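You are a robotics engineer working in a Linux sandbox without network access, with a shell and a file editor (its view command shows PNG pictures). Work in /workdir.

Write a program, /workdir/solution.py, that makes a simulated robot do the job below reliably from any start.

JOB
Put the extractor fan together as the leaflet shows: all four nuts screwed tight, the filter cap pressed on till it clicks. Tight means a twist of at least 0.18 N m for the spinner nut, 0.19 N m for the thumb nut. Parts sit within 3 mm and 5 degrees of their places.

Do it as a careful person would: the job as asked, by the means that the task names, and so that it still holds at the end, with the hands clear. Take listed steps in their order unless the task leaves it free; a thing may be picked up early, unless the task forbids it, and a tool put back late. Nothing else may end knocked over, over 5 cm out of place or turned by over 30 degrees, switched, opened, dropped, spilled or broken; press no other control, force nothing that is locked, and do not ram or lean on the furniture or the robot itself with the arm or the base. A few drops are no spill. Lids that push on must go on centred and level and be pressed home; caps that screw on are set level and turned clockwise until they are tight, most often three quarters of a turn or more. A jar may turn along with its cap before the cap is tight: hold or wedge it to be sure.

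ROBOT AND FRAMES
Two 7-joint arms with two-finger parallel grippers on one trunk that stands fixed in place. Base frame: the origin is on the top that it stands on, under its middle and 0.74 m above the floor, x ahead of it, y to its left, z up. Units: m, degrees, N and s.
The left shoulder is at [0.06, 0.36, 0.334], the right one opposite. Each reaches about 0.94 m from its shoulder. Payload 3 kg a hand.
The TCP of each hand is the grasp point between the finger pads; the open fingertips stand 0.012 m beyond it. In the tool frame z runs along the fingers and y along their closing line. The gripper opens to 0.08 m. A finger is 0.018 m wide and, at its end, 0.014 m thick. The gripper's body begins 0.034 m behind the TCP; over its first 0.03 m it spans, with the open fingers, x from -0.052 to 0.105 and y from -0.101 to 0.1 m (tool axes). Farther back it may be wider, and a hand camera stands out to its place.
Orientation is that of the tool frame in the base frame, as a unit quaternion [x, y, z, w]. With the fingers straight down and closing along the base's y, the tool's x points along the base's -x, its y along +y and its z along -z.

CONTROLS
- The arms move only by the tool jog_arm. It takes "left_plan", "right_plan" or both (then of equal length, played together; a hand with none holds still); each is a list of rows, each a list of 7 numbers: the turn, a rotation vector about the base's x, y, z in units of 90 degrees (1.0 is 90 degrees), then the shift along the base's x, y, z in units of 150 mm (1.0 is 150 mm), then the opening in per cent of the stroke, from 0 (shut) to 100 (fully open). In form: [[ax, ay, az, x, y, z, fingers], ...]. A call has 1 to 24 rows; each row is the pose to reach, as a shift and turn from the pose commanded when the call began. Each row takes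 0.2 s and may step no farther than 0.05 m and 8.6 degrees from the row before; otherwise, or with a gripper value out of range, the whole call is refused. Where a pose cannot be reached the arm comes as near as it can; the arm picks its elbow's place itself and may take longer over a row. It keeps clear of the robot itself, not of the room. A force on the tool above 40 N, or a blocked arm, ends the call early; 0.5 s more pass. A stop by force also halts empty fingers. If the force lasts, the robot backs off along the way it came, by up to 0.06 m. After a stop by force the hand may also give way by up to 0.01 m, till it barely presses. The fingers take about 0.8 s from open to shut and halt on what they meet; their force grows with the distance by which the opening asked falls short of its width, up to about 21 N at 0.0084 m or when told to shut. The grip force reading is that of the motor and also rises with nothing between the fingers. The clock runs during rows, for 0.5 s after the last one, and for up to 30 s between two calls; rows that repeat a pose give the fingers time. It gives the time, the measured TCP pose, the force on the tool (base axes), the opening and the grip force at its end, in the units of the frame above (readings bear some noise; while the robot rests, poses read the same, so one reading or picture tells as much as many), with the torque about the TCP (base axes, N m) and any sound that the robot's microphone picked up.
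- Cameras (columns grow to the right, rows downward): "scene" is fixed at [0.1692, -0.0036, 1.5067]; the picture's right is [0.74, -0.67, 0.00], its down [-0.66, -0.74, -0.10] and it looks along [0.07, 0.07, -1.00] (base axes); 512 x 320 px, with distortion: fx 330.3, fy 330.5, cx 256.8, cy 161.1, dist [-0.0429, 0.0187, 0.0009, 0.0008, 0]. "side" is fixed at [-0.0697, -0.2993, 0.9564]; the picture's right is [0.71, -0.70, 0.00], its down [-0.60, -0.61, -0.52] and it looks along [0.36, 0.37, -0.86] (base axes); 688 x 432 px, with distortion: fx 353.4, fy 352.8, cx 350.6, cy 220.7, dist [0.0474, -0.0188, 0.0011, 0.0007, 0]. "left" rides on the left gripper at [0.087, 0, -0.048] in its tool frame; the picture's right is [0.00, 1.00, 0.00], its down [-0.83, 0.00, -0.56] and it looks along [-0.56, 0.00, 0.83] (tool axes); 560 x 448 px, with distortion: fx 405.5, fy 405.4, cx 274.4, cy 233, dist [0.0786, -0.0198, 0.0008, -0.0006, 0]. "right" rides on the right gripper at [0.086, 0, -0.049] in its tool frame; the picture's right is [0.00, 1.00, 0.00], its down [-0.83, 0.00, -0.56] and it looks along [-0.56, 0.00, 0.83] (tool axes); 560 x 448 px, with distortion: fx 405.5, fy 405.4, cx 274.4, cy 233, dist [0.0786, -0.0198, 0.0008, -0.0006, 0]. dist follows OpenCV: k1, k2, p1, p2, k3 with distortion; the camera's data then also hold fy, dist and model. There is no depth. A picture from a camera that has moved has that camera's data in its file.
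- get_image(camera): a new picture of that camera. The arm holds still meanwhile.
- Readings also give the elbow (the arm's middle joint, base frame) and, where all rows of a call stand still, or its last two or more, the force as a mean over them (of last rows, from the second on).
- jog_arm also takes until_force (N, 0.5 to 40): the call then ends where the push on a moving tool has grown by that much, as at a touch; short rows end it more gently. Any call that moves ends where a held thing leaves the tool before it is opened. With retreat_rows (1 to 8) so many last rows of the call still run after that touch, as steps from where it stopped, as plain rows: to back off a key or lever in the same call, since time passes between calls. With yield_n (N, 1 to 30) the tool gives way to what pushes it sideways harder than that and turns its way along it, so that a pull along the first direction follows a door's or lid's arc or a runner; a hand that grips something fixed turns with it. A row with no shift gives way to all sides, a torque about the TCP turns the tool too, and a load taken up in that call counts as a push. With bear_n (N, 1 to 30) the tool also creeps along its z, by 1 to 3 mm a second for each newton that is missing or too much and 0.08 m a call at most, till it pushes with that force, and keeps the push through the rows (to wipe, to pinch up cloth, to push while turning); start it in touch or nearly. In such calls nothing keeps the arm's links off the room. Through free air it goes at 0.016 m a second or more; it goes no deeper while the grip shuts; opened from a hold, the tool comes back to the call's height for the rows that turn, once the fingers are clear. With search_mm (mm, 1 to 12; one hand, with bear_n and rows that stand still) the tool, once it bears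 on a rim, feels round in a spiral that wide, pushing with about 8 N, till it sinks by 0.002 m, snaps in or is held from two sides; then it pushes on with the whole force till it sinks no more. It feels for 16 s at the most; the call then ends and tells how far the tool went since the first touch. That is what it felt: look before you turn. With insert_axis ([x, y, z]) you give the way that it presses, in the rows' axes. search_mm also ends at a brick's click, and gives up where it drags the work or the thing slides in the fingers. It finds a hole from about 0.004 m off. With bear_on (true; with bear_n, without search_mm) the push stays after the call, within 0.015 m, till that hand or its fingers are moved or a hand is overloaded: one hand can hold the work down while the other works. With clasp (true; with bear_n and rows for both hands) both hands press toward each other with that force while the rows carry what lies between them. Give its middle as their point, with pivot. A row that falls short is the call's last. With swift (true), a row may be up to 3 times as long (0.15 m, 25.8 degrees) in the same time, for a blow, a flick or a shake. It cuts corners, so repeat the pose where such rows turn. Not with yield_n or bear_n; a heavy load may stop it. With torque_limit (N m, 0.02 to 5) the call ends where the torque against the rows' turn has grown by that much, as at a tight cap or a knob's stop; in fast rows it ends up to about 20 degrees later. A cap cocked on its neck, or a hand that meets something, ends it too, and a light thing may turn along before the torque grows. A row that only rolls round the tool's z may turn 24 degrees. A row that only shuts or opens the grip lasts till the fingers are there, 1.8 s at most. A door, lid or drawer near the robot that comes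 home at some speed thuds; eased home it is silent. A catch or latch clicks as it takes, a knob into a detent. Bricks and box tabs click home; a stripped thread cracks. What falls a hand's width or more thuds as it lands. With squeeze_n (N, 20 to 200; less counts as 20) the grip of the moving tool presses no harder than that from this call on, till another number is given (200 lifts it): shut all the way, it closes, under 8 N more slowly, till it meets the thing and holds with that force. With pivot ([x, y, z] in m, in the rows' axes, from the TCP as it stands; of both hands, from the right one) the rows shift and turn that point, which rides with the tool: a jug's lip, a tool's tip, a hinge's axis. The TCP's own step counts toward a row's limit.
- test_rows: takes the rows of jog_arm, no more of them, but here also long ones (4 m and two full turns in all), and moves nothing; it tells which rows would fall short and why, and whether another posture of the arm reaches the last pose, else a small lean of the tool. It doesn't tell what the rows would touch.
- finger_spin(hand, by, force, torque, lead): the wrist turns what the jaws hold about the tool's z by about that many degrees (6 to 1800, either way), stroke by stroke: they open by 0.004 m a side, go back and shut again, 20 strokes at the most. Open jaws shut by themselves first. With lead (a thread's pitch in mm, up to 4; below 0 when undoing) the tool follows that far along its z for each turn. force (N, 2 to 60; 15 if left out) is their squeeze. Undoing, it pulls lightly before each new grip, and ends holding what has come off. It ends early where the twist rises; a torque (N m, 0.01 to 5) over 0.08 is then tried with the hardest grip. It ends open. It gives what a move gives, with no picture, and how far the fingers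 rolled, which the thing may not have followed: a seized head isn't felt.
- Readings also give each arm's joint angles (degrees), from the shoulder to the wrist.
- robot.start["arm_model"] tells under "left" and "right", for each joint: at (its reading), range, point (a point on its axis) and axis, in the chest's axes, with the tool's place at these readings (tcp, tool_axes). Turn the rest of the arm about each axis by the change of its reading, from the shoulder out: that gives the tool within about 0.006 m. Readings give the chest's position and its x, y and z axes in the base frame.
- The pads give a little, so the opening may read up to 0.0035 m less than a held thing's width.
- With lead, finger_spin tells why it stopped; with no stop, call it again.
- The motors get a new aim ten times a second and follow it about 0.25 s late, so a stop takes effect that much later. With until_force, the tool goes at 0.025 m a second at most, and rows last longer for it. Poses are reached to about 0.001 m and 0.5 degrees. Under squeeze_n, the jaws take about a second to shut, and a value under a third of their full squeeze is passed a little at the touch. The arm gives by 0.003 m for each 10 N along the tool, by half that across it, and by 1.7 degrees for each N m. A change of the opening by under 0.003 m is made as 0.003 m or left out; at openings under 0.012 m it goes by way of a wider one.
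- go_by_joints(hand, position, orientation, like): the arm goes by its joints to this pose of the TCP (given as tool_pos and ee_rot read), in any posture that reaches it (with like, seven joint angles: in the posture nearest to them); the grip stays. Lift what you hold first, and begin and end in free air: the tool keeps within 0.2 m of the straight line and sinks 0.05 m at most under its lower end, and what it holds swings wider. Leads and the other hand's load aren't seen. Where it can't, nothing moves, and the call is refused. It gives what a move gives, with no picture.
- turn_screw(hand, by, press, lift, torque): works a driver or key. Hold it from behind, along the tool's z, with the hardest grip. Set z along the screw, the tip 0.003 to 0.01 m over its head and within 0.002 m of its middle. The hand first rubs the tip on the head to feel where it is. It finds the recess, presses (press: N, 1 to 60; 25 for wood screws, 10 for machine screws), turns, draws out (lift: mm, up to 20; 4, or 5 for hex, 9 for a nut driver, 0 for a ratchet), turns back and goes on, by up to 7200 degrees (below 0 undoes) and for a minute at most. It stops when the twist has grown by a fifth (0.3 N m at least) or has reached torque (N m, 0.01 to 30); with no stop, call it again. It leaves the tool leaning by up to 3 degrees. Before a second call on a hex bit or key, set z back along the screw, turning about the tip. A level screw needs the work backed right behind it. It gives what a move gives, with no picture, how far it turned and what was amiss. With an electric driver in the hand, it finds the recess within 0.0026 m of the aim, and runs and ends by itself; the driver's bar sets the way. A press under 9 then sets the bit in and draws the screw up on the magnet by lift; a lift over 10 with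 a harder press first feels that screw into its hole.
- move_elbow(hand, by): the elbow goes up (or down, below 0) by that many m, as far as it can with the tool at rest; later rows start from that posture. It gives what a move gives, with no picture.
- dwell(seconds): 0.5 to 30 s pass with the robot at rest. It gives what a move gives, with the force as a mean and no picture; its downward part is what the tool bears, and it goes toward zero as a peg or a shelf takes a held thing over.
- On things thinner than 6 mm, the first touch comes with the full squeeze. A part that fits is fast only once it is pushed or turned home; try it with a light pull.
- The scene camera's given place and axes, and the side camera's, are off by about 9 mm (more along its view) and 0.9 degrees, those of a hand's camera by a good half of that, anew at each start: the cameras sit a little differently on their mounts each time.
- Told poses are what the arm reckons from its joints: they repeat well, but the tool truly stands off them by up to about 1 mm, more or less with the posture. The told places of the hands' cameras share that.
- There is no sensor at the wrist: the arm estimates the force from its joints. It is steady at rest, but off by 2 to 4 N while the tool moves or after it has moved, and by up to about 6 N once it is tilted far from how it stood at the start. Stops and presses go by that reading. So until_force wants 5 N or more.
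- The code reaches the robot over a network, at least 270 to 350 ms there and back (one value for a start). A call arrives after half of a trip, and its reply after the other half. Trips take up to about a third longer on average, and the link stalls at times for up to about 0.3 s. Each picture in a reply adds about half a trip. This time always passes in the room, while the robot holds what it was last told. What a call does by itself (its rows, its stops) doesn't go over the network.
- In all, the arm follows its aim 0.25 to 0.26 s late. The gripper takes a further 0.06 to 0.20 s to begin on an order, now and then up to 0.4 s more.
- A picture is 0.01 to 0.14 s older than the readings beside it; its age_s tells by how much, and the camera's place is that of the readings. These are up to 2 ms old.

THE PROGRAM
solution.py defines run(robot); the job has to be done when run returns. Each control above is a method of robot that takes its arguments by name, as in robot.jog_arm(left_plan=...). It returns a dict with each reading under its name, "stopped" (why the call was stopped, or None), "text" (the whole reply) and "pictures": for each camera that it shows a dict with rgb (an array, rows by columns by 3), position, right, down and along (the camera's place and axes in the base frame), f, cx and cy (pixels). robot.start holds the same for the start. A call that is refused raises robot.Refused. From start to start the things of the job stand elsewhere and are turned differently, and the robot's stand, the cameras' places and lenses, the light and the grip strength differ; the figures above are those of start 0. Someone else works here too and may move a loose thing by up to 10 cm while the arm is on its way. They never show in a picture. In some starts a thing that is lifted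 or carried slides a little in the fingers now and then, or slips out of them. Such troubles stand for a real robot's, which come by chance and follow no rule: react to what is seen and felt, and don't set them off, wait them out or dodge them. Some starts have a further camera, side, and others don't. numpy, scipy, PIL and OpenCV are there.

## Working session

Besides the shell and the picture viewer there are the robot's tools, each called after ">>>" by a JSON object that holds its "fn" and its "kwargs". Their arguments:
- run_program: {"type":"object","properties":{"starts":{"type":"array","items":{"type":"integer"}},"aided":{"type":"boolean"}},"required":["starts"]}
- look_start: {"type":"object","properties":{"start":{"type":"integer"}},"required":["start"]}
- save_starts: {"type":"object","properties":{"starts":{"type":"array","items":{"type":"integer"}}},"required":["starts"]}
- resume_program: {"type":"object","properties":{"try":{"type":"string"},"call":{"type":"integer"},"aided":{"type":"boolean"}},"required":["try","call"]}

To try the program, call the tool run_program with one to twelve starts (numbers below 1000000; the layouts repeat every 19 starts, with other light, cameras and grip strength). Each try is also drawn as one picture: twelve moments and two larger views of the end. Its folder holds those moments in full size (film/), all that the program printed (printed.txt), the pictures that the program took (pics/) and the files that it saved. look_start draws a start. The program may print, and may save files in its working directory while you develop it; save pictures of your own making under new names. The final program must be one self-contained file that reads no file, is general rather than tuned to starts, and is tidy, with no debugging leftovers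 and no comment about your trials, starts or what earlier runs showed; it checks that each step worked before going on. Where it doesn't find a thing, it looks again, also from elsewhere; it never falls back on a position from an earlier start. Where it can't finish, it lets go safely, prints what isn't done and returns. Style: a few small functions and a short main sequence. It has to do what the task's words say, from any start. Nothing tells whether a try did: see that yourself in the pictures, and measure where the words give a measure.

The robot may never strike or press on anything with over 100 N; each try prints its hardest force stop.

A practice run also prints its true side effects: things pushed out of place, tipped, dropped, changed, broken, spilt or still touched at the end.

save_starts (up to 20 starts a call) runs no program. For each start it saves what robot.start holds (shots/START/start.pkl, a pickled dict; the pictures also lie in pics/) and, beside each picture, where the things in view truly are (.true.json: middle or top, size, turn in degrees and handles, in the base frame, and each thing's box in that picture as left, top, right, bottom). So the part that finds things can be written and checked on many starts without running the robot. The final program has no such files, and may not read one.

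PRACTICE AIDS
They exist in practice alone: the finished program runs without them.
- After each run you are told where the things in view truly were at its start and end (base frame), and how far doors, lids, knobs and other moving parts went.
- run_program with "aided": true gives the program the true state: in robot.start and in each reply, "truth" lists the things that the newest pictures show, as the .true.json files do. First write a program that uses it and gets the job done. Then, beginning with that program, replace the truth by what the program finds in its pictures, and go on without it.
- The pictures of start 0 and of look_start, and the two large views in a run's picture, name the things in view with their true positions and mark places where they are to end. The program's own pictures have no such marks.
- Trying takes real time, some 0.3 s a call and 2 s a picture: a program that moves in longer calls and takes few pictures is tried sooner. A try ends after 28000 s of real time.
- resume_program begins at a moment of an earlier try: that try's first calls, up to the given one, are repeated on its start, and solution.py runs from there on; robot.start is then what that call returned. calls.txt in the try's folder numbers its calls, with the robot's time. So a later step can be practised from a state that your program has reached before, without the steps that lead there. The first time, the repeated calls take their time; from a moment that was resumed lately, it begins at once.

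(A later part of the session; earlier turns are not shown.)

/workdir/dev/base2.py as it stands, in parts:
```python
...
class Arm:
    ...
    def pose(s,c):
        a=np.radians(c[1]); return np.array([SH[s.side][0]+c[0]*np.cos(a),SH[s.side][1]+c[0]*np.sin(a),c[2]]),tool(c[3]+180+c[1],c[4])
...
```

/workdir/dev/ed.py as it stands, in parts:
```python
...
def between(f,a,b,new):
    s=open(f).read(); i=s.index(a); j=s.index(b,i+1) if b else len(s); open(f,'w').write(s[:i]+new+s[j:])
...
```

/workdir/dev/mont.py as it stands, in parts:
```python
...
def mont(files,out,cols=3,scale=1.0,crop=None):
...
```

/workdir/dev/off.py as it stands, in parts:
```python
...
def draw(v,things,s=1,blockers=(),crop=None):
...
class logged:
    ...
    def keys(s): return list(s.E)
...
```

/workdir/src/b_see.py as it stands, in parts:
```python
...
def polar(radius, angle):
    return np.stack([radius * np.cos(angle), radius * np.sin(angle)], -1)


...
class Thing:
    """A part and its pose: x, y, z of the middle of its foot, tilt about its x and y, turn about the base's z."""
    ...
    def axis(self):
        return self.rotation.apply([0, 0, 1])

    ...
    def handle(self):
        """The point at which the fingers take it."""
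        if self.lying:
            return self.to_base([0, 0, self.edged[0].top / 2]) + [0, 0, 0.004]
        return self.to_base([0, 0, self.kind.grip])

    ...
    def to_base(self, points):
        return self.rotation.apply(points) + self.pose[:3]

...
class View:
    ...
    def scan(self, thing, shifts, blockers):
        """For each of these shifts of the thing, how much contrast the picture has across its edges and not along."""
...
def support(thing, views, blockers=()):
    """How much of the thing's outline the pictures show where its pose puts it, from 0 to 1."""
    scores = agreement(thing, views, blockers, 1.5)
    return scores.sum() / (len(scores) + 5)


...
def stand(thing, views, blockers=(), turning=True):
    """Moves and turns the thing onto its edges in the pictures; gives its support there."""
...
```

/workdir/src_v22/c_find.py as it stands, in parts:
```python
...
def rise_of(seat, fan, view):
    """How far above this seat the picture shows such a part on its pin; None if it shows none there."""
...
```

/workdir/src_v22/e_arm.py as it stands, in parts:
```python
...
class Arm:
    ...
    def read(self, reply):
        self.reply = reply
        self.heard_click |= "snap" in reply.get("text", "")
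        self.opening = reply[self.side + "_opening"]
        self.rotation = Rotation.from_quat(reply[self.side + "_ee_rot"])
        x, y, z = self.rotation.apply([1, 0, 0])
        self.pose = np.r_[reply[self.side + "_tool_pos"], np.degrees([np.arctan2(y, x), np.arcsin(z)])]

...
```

```bash
cd /workdir; cat dev/build.sh dev/log.py dev/sum.sh dev/L.sh dev/ed.py dev/off.py; ls; ls dev
```

```text
#!/bin/bash
cd /workdir; cat src/*.py > solution.py; [ "$1" = final ] || cat dev/log.py >> solution.py; python3 -c "import ast;ast.parse(open('solution.py').read())"; wc -l solution.py


# ======== development logging
import json as _json, time as _time, traceback as _tb, pickle as _pk
np.set_printoptions(precision=4, suppress=True, linewidth=200)
_N={'fan housing':'housing','impeller':'impeller','rubber sleeve':'sleeve','fan grille':'grille','grease filter':'filter','spinner nut':'spinner nut','thumb nut':'thumb nut','filter cap':'cap'}
_S={'t':0,'truth':[],'n':0,'job':None}
_LOG=open('log.txt','w')
def _log(*a): print(f"{_S['n']:4d} {_S['t']:6.1f}",*a,file=_LOG,flush=True)
def _true(thing):
    c=[t for t in _S['truth'] if _N.get(t['name'])==thing.name]
    if not c: return ' (no truth)'
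    t=min(c,key=lambda t:np.linalg.norm(np.array(t['centre'])-thing.pose[:3])); p=np.array(t['centre'],float); a=np.radians(t['yaw']+90)
    if thing.name=='grille': p[:2]-=polar(0.0095,a)
    return f" err {((thing.xy-p[:2])*1000).round(1)} dz {(p[2]-t['size'][2]/2-thing.pose[2])*1000:.1f} tilt {t['tilt']}"+(f" yaw {(np.degrees(thing.pose[5]-a)+60)%120-60:.1f}" if thing.keyed else '')
class _Spy:
    def __init__(s,r): s.r=r; s.start=r.start; s.Refused=r.Refused
    def __getattr__(s,k):
        def f(**kw):
            _S['n']+=1
            rep=getattr(s.r,k)(**kw); _S['t']=rep.get('t',_S['t'])
            if k=='get_image': _S['truth']=rep.get('truth',[])
            elif k=='test_rows':
                if 'every row is in reach' not in rep['text']: _log('   test:',rep['text'][:200].replace('\n',' '))
            else:
                side=kw.get('hand') or ('left' if 'left_plan' in kw else 'right')
                ex=[l.split('; the commanded')[0][:120] for l in rep['text'].split('\n') if not l.startswith(('left','right','chest','t:','stops so','hardest','head pan'))]
                o={a:b for a,b in kw.items() if 'plan' not in a and a not in ('hand','position','orientation','like')}
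                _log('  ' if ex or o else '  .',side[0],k[:4],o or '',np.array(rep[side+'_tool_pos']),'w',rep[side+'_opening'],'F',rep[side+'_ft_force'],'q',np.round(rep[side+'_joint angles']).astype(int),ex or '')
            return rep
        return f
def _wrap(cls,name,after):
    old=getattr(cls,name)
    def new(self,*a,**k):
        r=old(self,*a,**k); after(self,r,*a,**k); return r
    setattr(cls,name,new)
_views=[]
def _look(s,v):
    v.n=_S['n']; _S['v']=v; j=_S['job']
    _views.append(dict(n=v.n,side=s.side,opening=s.opening,pose=s.pose,error=s.camera.error,wood=s.camera.wood,tcp=s.camera.tcp,tool=s.camera.tool.as_quat(),truth=_S['truth'],held=s.held and (s.held.name,s.carried(s.pose).pose),fan=j.fan and j.fan.pose.copy(),wanted=list(j.wanted),bench=j.bench and j.bench.xy,loose=[(t.name,t.pose.copy()) for t in j.loose]))
    _pk.dump(_views,open('views.pkl','wb'))
    if s.held: _log('HELD',s.held.name,_true(s.carried(s.pose)))
_wrap(Arm,'look',_look)
_wrap(Job,'__init__',lambda s,r,robot:_S.update(job=s))
_locate=locate
def locate(t,view,others,bl,turning=True):
    r=_locate(t,view,others,bl,turning); _log('LOC',t.name,t.pose[[0,1,5]],f'sup {support(t,[view],bl):.2f} n {len(view.match(t,1.5,bl)[0])}',_true(t)); return r
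_wrap(Job,'plan',lambda s,r,t,*a,**k:_log('PLAN',t.name,r and (r[0].side,r[0].bearings(r[1]).round(3))))
_wrap(Job,'survey',lambda s,r:_log('SURVEY',[(t.name,t.xy.round(3).tolist()) for t in s.things()],'wall',s.room.wall,[a.camera.error for a in s.arms]))
_wrap(Job,'set_up',lambda s,r,again:_log('SETUP',s.bench.xy))
_wrap(Job,'fit',lambda s,r,again:_log('DONE',len(s.wanted),'left'))
_wrap(Job,'inspect',lambda s,r,arm:_log('INSPECT',s.wanted[0],r and round(r*1000,1),round(support(Thing(s.wanted[0],s.next_seat().pose+[0,0,r or 0,0,0,0]),[_S['v']],[s.fan]),2),_true(s.next_seat())))
_wrap(Mishap,'__init__',lambda s,r,*a:_log('MISHAP',*a))
_run=run
def run(robot):
    t0=_time.time()
    try: _run(_Spy(robot))
    except Exception:
        _log(_tb.format_exc()); print(_tb.format_exc()[-100:])
    _log('END real',round(_time.time()-t0),'cpu',round(_time.process_time()))
#!/bin/bash
# one line per run: time, parts done, mishaps
for d in /workdir/runs/$1_*; do echo "$(basename $d) done $(grep -c ' DONE' $d/log.txt) search $(grep -c search_mm $d/log.txt) $(grep END $d/log.txt | cut -c5-)"; grep MISHAP $d/log.txt | cut -c1-110 | sed 's/MISHAP//' | uniq -f2 | head -${2:-6}; grep -E '^[A-Za-z.<]*Error' $d/log.txt; done
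#!/bin/bash
awk -v a=$2 -v b=$3 '$1>=a && $1<=b' /workdir/runs/$1/log.txt | sed 's/  */ /g; s/the force on the tool changed by as much as was asked/touch/; s/stopped in row//; s/jog_ //' | { [ "$5" = q ] && cat || sed 's/q \[[^]]*\]//'; } | cut -c1-${4:-200}; echo
def sub(f,a,b,n=1):
    s=open(f).read(); assert s.count(a)>=1,(f,a); open(f,'w').write(s.replace(a,b) if n==0 else s.replace(a,b,n))
def between(f,a,b,new):
    s=open(f).read(); i=s.index(a); j=s.index(b,i+1) if b else len(s); open(f,'w').write(s[:i]+new+s[j:])
A,B,C,D,E,F=['/workdir/src/'+n for n in ('a_head.py','b_see.py','c_find.py','d_room.py','e_arm.py','f_job.py')]
import sys,json,glob,os,pickle
sys.path.insert(0,'/workdir/dev')
for f in sorted(glob.glob('/workdir/src/*.py')): exec(compile(open(f).read(),f,'exec'))
from mont import mont
from lay import things as _th
np.set_printoptions(precision=4,suppress=True,linewidth=170)
NAME={'fan housing':'housing','impeller':'impeller','rubber sleeve':'sleeve','fan grille':'grille','grease filter':'filter','spinner nut':'spinner nut','thumb nut':'thumb nut','filter cap':'cap'}
def true_things(start):
    os.chdir('/workdir'); out=[]
    for t in _th(start%19):
        if t['name'] in NAME:
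            n=NAME[t['name']]; c=np.array(t['centre'][:2]); a=np.radians(t['yaw']+90)
            if n=='grille': c=c-polar(0.0095,a)
            out.append(Thing(n,[*c,0,0,0,a]))
    return out
class Cam:
    def __init__(s):
        A=Rotation.from_matrix(np.array([[0,1,0],[-.829,0,-.559],[-.559,0,.829]]).T); s.tool=A.inv(); s.tcp=A.inv().apply([-0.087,0,0.048]); s.error=np.zeros(6); s.wood=-0.55
def load(f,cam,opening=0.08):
    j=json.load(open(f[:-4]+'.json')); j['rgb']=cv2.imread(f)[...,::-1].copy(); j['position']=np.array(j['position']); v=View(cam,j,opening); v.name=f; return v
def views_of(d,cams=None):
    cams=cams or {'left':Cam(),'right':Cam()}
    return [load(f,cams[f[:-4].split('_')[-1]]) for f in sorted(glob.glob(d+'/pics/*.png')) if '/000_' not in f and f[:-4].split('_')[-1] in cams],cams
def draw(v,things,s=1,blockers=(),crop=None):
    im=cv2.resize(np.ascontiguousarray(v.shot['rgb'][...,::-1]),None,fx=s,fy=s,interpolation=cv2.INTER_CUBIC)
    for t in things:
        l,n,o,w=v.match(t,1.5,blockers)
        if len(l):
            for u,k,oo in zip(v.project(t.to_base(l)),w,o): cv2.circle(im,tuple(int(q) for q in np.round(((u+.5)*s-.5)*16)),10 if s<3 else 20,(0,255,0) if k>.3 and abs(oo)<1 else (0,0,255),-1,cv2.LINE_AA,4)
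    if crop:
        t=things[0]; u=v.project(t.to_base([0,0,t.edged[0][5]*.7]))*s; h=crop*s//2
        im=cv2.getRectSubPix(im,(2*h,2*h),(float(round(u[0]))+.5,float(round(u[1]))+.5))
    return im
class logged:
    "views of a logged run by call number, loaded on demand"
    def __init__(s,d):
        F=[f for f in sorted(glob.glob(d+'/pics/*.png'),key=lambda f:int(os.path.basename(f).split('_')[0])) if '/000_' not in f]
        E=pickle.load(open(d+'/views.pkl','rb')); s.E={e['n']:(e,f) for e,f in zip(E,F[-len(E):])}; s.cams={}
        for e in E:
            c=Cam(); c.error,c.wood,c.tcp,c.tool=e['error'],e['wood'],e['tcp'],Rotation.from_quat(e['tool']); s.cams[e['side']]=c
    def keys(s): return list(s.E)
    def __getitem__(s,n):
        e,f=s.E[n]; v=load(f,s.cams[e['side']],e['opening']); v.e=e; return v
def true_fan(v):
    "the fan as the truth has it, with the parts that are seated; and the parts that are on it but not seated"
    T=v.e['truth']; h=[t for t in T if t['name']=='fan housing'][0]; a=np.radians(h['yaw']+90)
    fan=Thing('housing',[*h['centre'][:2],0,0,0,a]); on=[]
    for t in T:
        n=NAME.get(t['name'])
        if n and n!='housing':
            for k in range(KINDS[n].count):
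                s=fan.seat_for(n,k); dz=t['foot_top_z'][0]-s.pose[2]
                if np.linalg.norm(s.xy-t['centre'][:2])<(0.012 if n=='grille' else 0.005) and -0.002<dz<0.008: on.append((n,k,dz))
    return fan,on
def fan_of(v,skip=None):
    fan,on=true_fan(v)
    for n,k,dz in on:
        if (n,k)!=skip and dz<0.002: fan.take_in(fan.seat_for(n,k))
    return fan
def held_of(v): return [Thing(*v.e['held'])] if v.e['held'] else []
dev
pics
runs
shots
solution.py
src
src_v19
src_v21
src_v22
start0
tmp
L.sh
base.py
base2.py
build.sh
e1.py
e10.py
e11.py
e12.py
e2.py
e3.py
e4.py
e5.py
e6.py
e7.py
e8.py
e9.py
ed.py
geo.py
geo2.py
k.py
kin.py
lay.py
log.py
meas.py
mont.py
off.py
pr.sh
sum.sh
t1.py
t10.py
t11.py
t12.py
t13.py
t14.py
t15.py
t16.py
t17.py
t18.py
t19.py
t2.py
t20.py
t20b.py
t21.py
t22.py
t23.py
t24.py
t25.py
t3.py
t4.py
t5.py
t6.py
t7.py
t8.py
t9.py
x1.py
```

```bash
cd /workdir; cat dev/t20.py dev/t20b.py dev/t24.py dev/t25.py dev/mont.py; ls runs | tail -40; df -h . | tail -1
```

```text
exec(open('/workdir/dev/off.py').read())
import time,re,collections
rng=np.random.default_rng(0); out=collections.defaultdict(list)
def scores(seat,fan,view,bl):
    guesses=[Thing(seat.name,seat.pose+[0,0,rise,0,0,0]) for rise in np.arange(0,seat.travel,0.003)]
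    sc=[refine(g,[view],[.0002,.0002,.003,0,0,.003],[fan]+bl,reach=4) for g in guesses]
    g=guesses[int(np.argmax(sc))]
    own=agreement(g,[view],[fan]+bl,1.5)
    a=agreement(fan,[view],bl,1.5); b=agreement(fan,[view],bl+[g],1.5)
    hid=(a.sum()-b.sum())/max(len(a)-len(b),1)
    return max(sc),hid,len(own),len(a)-len(b),g.pose[2]-seat.pose[2]
R=[]
for s in sys.argv[2:]:
    V=logged(f'runs/{s}'); L=open(f'runs/{s}/log.txt').read()
    ns=[int(n) for n in re.findall(r'^ *(\d+) +[\d.]+ LOC housing',L,re.M)]
    for n in ns:
        v=V[n]; name=v.e['wanted'][0]
        if v.e['bench'] is None or not any(t['name']=='fan housing' for t in v.e['truth']): continue
        true,on=true_fan(v)
        k=int(np.argmin([np.linalg.norm(true.seat_for(name,k).xy-v.tcp[:2]) for k in range(3)])) if KINDS[name].count==3 else 0
        if np.linalg.norm(true.seat_for(name,k).xy-v.tcp[:2])>0.02 or v.tcp[2]>0.22: continue
        if v.e['held'] and name in('impeller','grille','filter'): continue
        fan=fan_of(v,(name,k)); dz=[d for a,b,d in on if (a,b)==(name,k)]
        whole=deepcopy(fan); whole.pose+=[*rng.normal(0,.0005,2),0,0,0,0]
        bl=held_of(v)
        whole.take_in(whole.seat_for(name,k)); locate(whole,v,[],bl,fan.seat_for(name,k).at_studs); fan.pose=whole.pose
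        R.append((s,n,name,dz[0] if dz else None,*scores(fan.seat_for(name,k),fan,v,bl)))
        nxt={'spinner nut':None,'thumb nut':'filter'}.get(name)
        if name=='thumb nut' and dz and len(v.e['wanted'])==3:
            fan=fan_of(v); locate(fan,v,[],[]); R.append((s,n,'filter',None,*scores(fan.seat_for('filter',0),fan,v,[])))
        if name=='grille' and dz:
            fan=fan_of(v); locate(fan,v,[],[]); R.append((s,n,'filter',None,*scores(fan.seat_for('filter',0),fan,v,[])))
        if name=='spinner nut' and dz and dz[0]<.002:
            fan=fan_of(v); locate(fan,v,[],[]); R.append((s,n,'grille',None,*scores(fan.seat_for('grille',0),fan,v,[])))
pickle.dump(R,open(f'tmp/t20_{sys.argv[1]}.pkl','wb'))
import pickle,collections,glob
R=sum((pickle.load(open(f,'rb')) for f in glob.glob('/workdir/tmp/t20_*.pkl')),[])
out=collections.defaultdict(list)
for s,n,name,dz,sc,hid,a,b,r in R: out[name,dz is not None].append((sc,hid,b,(r-dz)*1000 if dz is not None else 0,s[-2:],n))
for k in sorted(out):
    L=sorted(out[k],reverse=not k[1])
    print(k,len(L),' '.join(f"{a:.2f}/{b:.2f}({c})" for a,b,c,*_ in L[:12]))
    if k[1]: print('    dz err',sorted(round(l[3],1) for l in L if abs(l[3])>1.2),'hid max',max(l[1] for l in L).round(2))
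    else: print('    hid min',min(l[1] for l in L).round(2))
exec(open('/workdir/dev/off.py').read())
import re,time
class Rb: start=pickle.load(open('/workdir/shots/0/start.pkl','rb'))
for s in sys.argv[1:]:
    V=logged(f'runs/{s}'); K=V.keys(); views=[V[k] for k in K[:9]]
    job=Job(Rb); job.look_round=lambda:views; job.calibrate_cameras=lambda v:None
    t0=time.time(); job.survey()
    T=true_things(int(s.split('start')[1])); bad=[(t.name,t.xy.round(3)) for t in job.things() if min(np.linalg.norm(t.xy-u.xy) for u in T if u.name==t.name)>0.01]
    moved=[]
    class A: held=None
    def take(p): moved.append((p.name,[(a.side[0],int(q[4])) for a,q in job.grips(p,job.arms,job.things())[:1]])); return p
    def put(p):
        if p is job.fan: p.pose[:2]=job.bench.xy
    job.take,job.put_down=take,put
    job.set_up(False)
    print(s[-2:],len(job.loose),bad,'bench',job.bench.xy.round(3),[round(float(np.linalg.norm(a.base-job.bench.xy)),2) for a in job.arms],moved,'pitched',[(p.name,int(g[0][1][4]) if g else None) for p in job.loose if p.name not in [m[0] for m in moved] and (not (g:=job.grips(p,job.arms,job.things())) or g[0][1][4])],flush=True)
exec(open('/workdir/dev/off.py').read())
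ims=[]
for s,ns in ((67,[144]),(68,[306]),(71,[304]),(62,[397]),(69,[448,232])):
    V=logged(f'runs/022_start{s}')
    for n in ns:
        v=V[n]; ims.append(v.shot['rgb'][...,::-1]); print(s,n,[(t['name'],t['centre'],t['tilt']) for t in v.e['truth'] if t['tilt']>2])
cv2.imwrite('tmp/a.png',np.vstack([np.hstack(ims[i:i+3]) for i in (0,3)]))
import sys,cv2,numpy as np,glob,os
def mont(files,out,cols=3,scale=1.0,crop=None):
    ims=[]
    for f in files:
        im=cv2.imread(f) if isinstance(f,str) else f
        if crop: im=im[crop[1]:crop[3],crop[0]:crop[2]]
        im=cv2.resize(im,None,fx=scale,fy=scale,interpolation=cv2.INTER_CUBIC if scale>1 else cv2.INTER_AREA)
        if isinstance(f,str): cv2.putText(im,os.path.basename(f)[:-4],(3,14),0,0.5,(0,255,255),1)
        ims.append(im)
    h=max(i.shape[0] for i in ims); w=max(i.shape[1] for i in ims)
    ims=[cv2.copyMakeBorder(i,0,h-i.shape[0],0,w-i.shape[1],0) for i in ims]
    while len(ims)%cols: ims.append(np.zeros_like(ims[0]))
    cv2.imwrite(out,np.vstack([np.hstack(ims[i:i+cols]) for i in range(0,len(ims),cols)]))
if __name__=='__main__':
    mont(sys.argv[4:],sys.argv[1],int(sys.argv[2]),float(sys.argv[3]))
016_start26
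016_start27
016_start28
017_start38
017_start40
017_start41
018_start40
019_start42
019_start43
019_start44
019_start45
019_start46
019_start47
019_start48
019_start49
020_start46
021_start46
021_start49
021_start50
021_start51
021_start52
021_start53
021_start54
021_start55
021_start56
021_start57
021_start59
021_start60
022_start61
022_start62
022_start63
022_start64
022_start65
022_start66
022_start67
022_start68
022_start69
022_start70
022_start71
022_start73
/dev/vda        252G  3.1G   79G   4% /
```

```bash
cd /workdir; for s in 67 68 71; do echo == $s; grep -nE 'MISHAP|SURVEY|LOC|PLAN' runs/022_start$s/log.txt | awk '/slipped/{f=1} f' | head -14 | cut -c1-420; done; python3 dev/t25.py
```

```text
== 67
96: 114  277.4 MISHAP the impeller slipped out of the fingers
107: 133  309.2 SURVEY [('housing', [0.43, -0.129]), ('grille', [0.491, 0.643]), ('sleeve', [0.407, 0.322]), ('cap', [0.465, 0.337]), ('filter', [0.098, -0.158]), ('sleeve', [0.39, 0.12]), ('thumb nut', [0.45, 0.198]), ('sleeve', [0.245, 0.151]), ('thumb nut', [0.251, -0.182]), ('spinner nut', [0.316, 0.134]), ('impeller', [0.316, -0.003])] wall 0.792 [array([-0.001 , -0.0003,  0.0072, -0.0008,  0.0038,  0.002 ]), ar
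108: 134  309.2 PLAN impeller ('right', array([ 0.436, 31.923,  0.064, 58.077,  0.   ]))
111: 137  346.7 LOC housing [ 0.4306 -0.1295 -0.4024] sup 0.62 n 1299  err [0.6 0.5] dz 0.5 tilt 0 yaw -0.1
112: 138  346.7 LOC housing [ 0.4306 -0.1295 -0.4024] sup 0.49 n 946  err [0.6 0.5] dz 0.5 tilt 0 yaw -0.1
114: 139  346.7 PLAN impeller ('right', array([ 0.439, 54.362,  0.028, 55.638,  0.   ]))
115: 140  346.7 PLAN impeller ('right', array([ 0.439, 54.362,  0.028, 55.638,  0.   ]))
117: 142  351.5 LOC impeller [ 0.3174 -0.0037  0.    ] sup 0.24 n 178  err [-6.6  8.3] dz 20.0 tilt 21
119: 144  354.0 LOC impeller [ 0.318  -0.0045 -0.    ] sup 0.15 n 225  err [-6.   7.5] dz 20.0 tilt 21
120: 144  354.0 MISHAP the impeller is not where it was
131: 163  387.3 SURVEY [('housing', [0.43, -0.13]), ('grille', [0.491, 0.643]), ('sleeve', [0.407, 0.322]), ('filter', [0.098, -0.158]), ('sleeve', [0.39, 0.12]), ('cap', [0.465, 0.337]), ('sleeve', [0.245, 0.152]), ('thumb nut', [0.451, 0.198]), ('thumb nut', [0.251, -0.182]), ('spinner nut', [0.316, 0.134]), ('impeller', [0.314, -0.001])] wall 0.792 [array([-0.001 , -0.0003,  0.0072, -0.0008,  0.0038,  0.002 ]), ar
132: 164  387.3 PLAN impeller ('right', array([ 0.436, 31.901,  0.064, 58.099,  0.   ]))
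135: 167  424.9 LOC housing [ 0.4308 -0.1297 -0.4032] sup 0.62 n 1297  err [0.8 0.3] dz 0.5 tilt 0 yaw -0.1
136: 168  424.9 LOC housing [ 0.4307 -0.1297 -0.4032] sup 0.49 n 946  err [0.7 0.3] dz 0.5 tilt 0 yaw -0.1
== 68
80: 106  281.6 MISHAP the thumb nut slipped out of the fingers
91: 125  315.4 SURVEY [('housing', [0.321, 0.29]), ('grille', [0.274, 0.557]), ('sleeve', [0.361, 0.705]), ('cap', [0.541, 0.689]), ('filter', [0.164, -0.131]), ('sleeve', [0.426, 0.583]), ('thumb nut', [0.584, -0.002]), ('sleeve', [0.394, 0.75]), ('thumb nut', [0.462, 0.097]), ('spinner nut', [0.101, 0.079]), ('thumb nut', [0.502, 0.077]), ('impeller', [0.246, 0.084])] wall 0.89 [array([ 0.004 ,  0.0045, -0.0039,  0
92: 126  315.4 PLAN thumb nut ('right', array([  0.621,  44.644,   0.016, -34.644,   0.   ]))
95: 129  354.5 LOC thumb nut [ 0.5016  0.0773 -0.    ] sup 0.60 n 114  err [-1.4  0.3] dz -0.0 tilt 0
97: 131  356.3 LOC thumb nut [ 0.5021  0.0771 -0.    ] sup 0.47 n 156  err [-0.9  0.1] dz -0.0 tilt 0
102: 136  364.3 PLAN thumb nut ('right', array([ 0.586, 56.689,  0.016, 43.311,  0.   ]))
104: 137  365.5 MISHAP the thumb nut slipped out of the fingers
115: 156  398.6 SURVEY [('housing', [0.321, 0.29]), ('grille', [0.274, 0.557]), ('sleeve', [0.361, 0.705]), ('sleeve', [0.426, 0.583]), ('cap', [0.541, 0.689]), ('filter', [0.164, -0.131]), ('thumb nut', [0.584, -0.002]), ('thumb nut', [0.462, 0.097]), ('sleeve', [0.394, 0.75]), ('spinner nut', [0.101, 0.079]), ('thumb nut', [0.503, 0.074]), ('impeller', [0.247, 0.083])] wall 0.89 [array([ 0.004 ,  0.0045, -0.0039,  
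116: 157  398.6 PLAN thumb nut ('right', array([  0.62 ,  44.427,   0.016, -34.427,   0.   ]))
119: 160  438.1 LOC thumb nut [ 0.5021  0.0746 -0.    ] sup 0.59 n 114  err [-1.9  0.6] dz -0.0 tilt 0
121: 162  439.9 LOC thumb nut [ 0.5024  0.0745 -0.    ] sup 0.47 n 158  err [-1.6  0.5] dz -0.0 tilt 0
126: 167  448.7 PLAN thumb nut ('right', array([ 0.586, 56.689,  0.016, 43.311,  0.   ]))
132: 173  462.2 PLAN housing ('right', array([ 0.7  , 68.14 ,  0.065, 51.86 ,  0.   ]))
134: 175  465.6 LOC housing [ 0.3197  0.291  -0.9071] sup 0.69 n 1155  err [-1.3  1. ] dz 0.5 tilt 0 yaw 0.0
== 71
189: 205  575.8 MISHAP the sleeve slipped out of the fingers
200: 224  609.5 SURVEY [('housing', [0.398, -0.047]), ('sleeve', [0.476, 0.333]), ('grille', [0.27, 0.486]), ('sleeve', [0.478, 0.655]), ('filter', [0.344, -0.23]), ('cap', [0.454, 0.571]), ('thumb nut', [0.286, 0.056]), ('thumb nut', [0.228, -0.235]), ('thumb nut', [0.579, -0.105]), ('sleeve', [0.477, 0.085])] wall 0.792 [array([-0.0003,  0.0045, -0.004 ,  0.0015,  0.0012, -0.0055]), array([-0.0073, -0.0022, -0.0174
201: 225  609.5 PLAN sleeve ('right', array([ 0.409, 33.324,  0.065, 46.676,  0.   ]))
203: 227  646.0 LOC housing [ 0.3978 -0.0473 -1.5204] sup 0.52 n 841  err [0.8 0.7] dz 0.5 tilt 0 yaw -0.1
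204: 228  646.0 LOC housing [ 0.3978 -0.0476 -1.5902] sup 0.48 n 901  err [0.8 0.4] dz 0.5 tilt 0 yaw -4.1
206: 228  646.0 PLAN sleeve None
208: 230  653.1 PLAN sleeve ('left', array([ 0.417, -3.661,  0.019, -6.339,  0.   ]))
209: 231  653.1 PLAN sleeve ('left', array([ 0.417, -3.661,  0.019, -6.339,  0.   ]))
211: 233  660.1 LOC sleeve [0.4768 0.3331 0.    ] sup 0.81 n 119  err [-0.2  0.1] dz 0.0 tilt 0
213: 235  661.9 LOC sleeve [ 0.4771  0.333  -0.    ] sup 0.84 n 163  err [0.1 0. ] dz -0.0 tilt 0
218: 240  669.5 PLAN sleeve ('left', array([  0.599, -55.854,   0.065, -44.146,   0.   ]))
222: 243  678.1 LOC housing [ 0.3972 -0.0476 -1.5194] sup 0.61 n 364  err [0.2 0.4] dz 0.5 tilt 0 yaw -0.1
228: 249  688.8 LOC housing [ 0.3971 -0.0474 -1.521 ] sup 0.68 n 420  err [0.1 0.6] dz 0.5 tilt 0 yaw -0.1
231: 249  688.8 PLAN sleeve None
67 144 [('impeller', [0.324, -0.012, 0.033], 21)]
68 306 [('rubber sleeve', [0.459, 0.406, 0.009], 90)]
71 304 [('rubber sleeve', [0.472, -0.01, 0.055], 90)]
62 397 []
69 448 []
69 232 []
```

View /workdir/tmp/a.png

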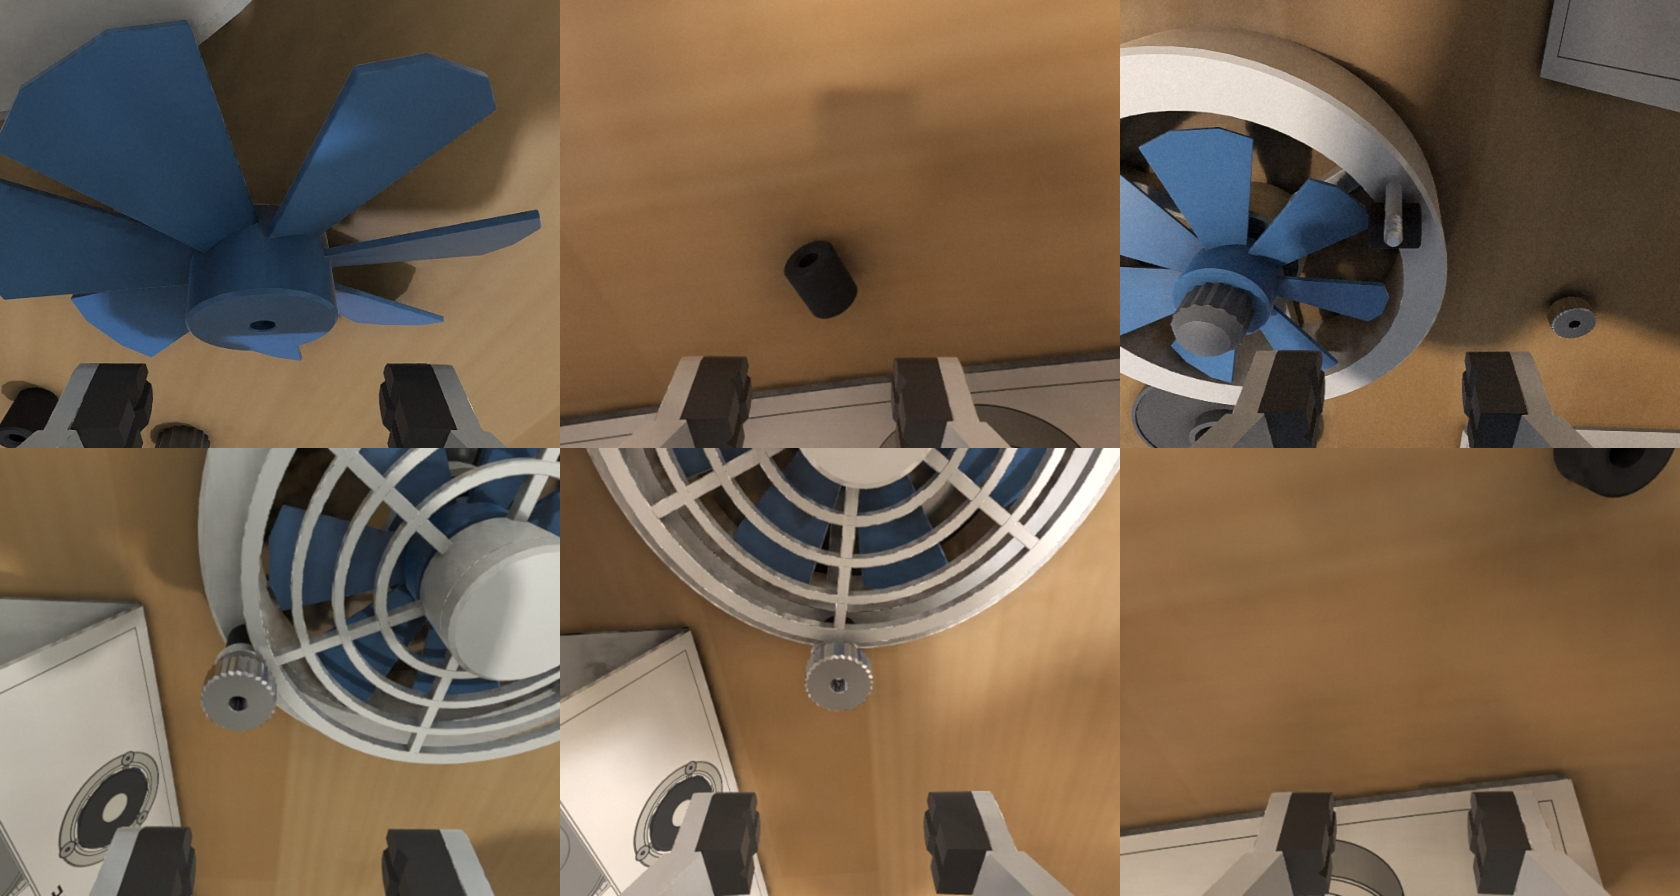

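```bash
cd /workdir; cat > /tmp/e.py <<'EOF'
exec(open('/workdir/dev/ed.py').read())
between(C,'def locate(','def rise_of(','''def postures(thing):
    """The ways in which the part may have come to rest about its place: as it was, upright, lying or leaning."""
    yield deepcopy(thing)
    if thing.name == "housing":
        return
    xy, turn = thing.handle[:2], thing.pose[5]
    yield Thing(thing.name, [*xy, 0, 0, 0, turn])
    for way in np.radians(range(0, 360, 30)):
        if thing.name == "sleeve":
            yield Thing(thing.name, [*xy + polar(0.01, (way + np.pi) / 2), thing.radius, np.pi / 2, 0, way / 2])
        for tilt in (0.2, 0.4) if thing.kind.width > 0.03 else ():
            yield Thing(thing.name, [*xy, thing.radius * np.sin(tilt), *polar(tilt, way), turn])


def locate(thing, view, blockers, turning=True):
    """Measures how the thing stands, even if it has been moved a little or has tipped; tells whether it is in sight."""
    best = stand(thing, [view], blockers, turning)
    if best < 0.5:
        guesses = []
        for guess in postures(thing):
            leaning = guess.pose[2] and not guess.lying
            shifts = np.mgrid[-15:16, -15:16, -3 * bool(leaning):3 * bool(leaning) + 1].reshape(3, -1).T * 0.002
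            scores = view.scan(guess, shifts, blockers)
            guess.pose[:3] += shifts[scores.argmax()]
            guesses.append((scores.max(), guess))
        for _, guess in sorted(guesses, key=lambda pair: -pair[0])[:4]:
            fit = stand(guess, [view], blockers, turning)
            if fit > max(best + 0.05, 0.3):
                best, thing.pose = fit, guess.pose
    if thing.axis[2] > 0.995 and thing.pose[2] < 0.006:
        thing.pose[2:5] = 0
    return best > 0.18


''')
EOF
python3 /tmp/e.py
cat > dev/t26.py <<'EOF'
exec(open('/workdir/dev/off.py').read())
import time
ims=[]
for s,n,name in ((67,142,'impeller'),(67,144,'impeller'),(68,306,'sleeve'),(71,None,'sleeve')):
    V=logged(f'runs/022_start{s}')
    ns=[n] if n else [k for k in V.keys() if 280<k<300]
    for n in ns:
        v=V[n]; T=[t for t in v.e['truth'] if t['tilt']>2]
        if not T: continue
        loose=[Thing(a,p) for a,p in v.e['loose']]
        th=min((t for t in loose if t.name==name),key=lambda t:np.linalg.norm(t.xy-T[0]['centre'][:2]))
        t0=time.time(); ok=locate(th,v,[])
        print(s,n,ok,round(time.time()-t0,2),th.pose,'sup',support(th,[v]).round(2),'centre',th.to_base([0,0,th.edged[0].top/2]),'tilt',np.degrees(np.arccos(th.axis[2])).round(1),T[0]['centre'],T[0]['tilt'])
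        ims.append(draw(v,[th]))
mont(ims,'tmp/a.png',3)
EOF
python3 dev/t26.py
```

```text
67 142 True 1.99 [ 0.3259 -0.0176  0.0211 -0.3186 -0.1757 -0.    ] sup 0.62 centre [ 0.3236 -0.0136  0.0333] tilt 20.8 [0.324, -0.012, 0.033] 21
67 144 True 2.1 [ 0.3261 -0.0175  0.0208 -0.3071 -0.1693 -0.    ] sup 0.59 centre [ 0.3239 -0.0136  0.033 ] tilt 20.1 [0.324, -0.012, 0.033] 21
68 306 True 0.26 [0.448  0.403  0.0089 1.5708 0.     1.8557] sup 0.77 centre [0.4576 0.4058 0.0089] tilt 90.0 [0.459, 0.406, 0.009] 90
71 288 True 0.19 [0.3876 0.1206 0.0089 1.5708 0.     1.7026] sup 0.6 centre [0.3975 0.1219 0.0089] tilt 90.0 [0.4, 0.122, 0.009] 90
71 290 True 0.26 [0.3878 0.1201 0.0089 1.5708 0.     1.7076] sup 0.69 centre [0.3977 0.1214 0.0089] tilt 90.0 [0.4, 0.122, 0.009] 90
71 297 False 0.04 [0.3979 0.1238 0.     0.     0.     4.533 ] sup 0.0 centre [0.3979 0.1238 0.01  ] tilt 0.0 [0.471, -0.002, 0.126] 90
```

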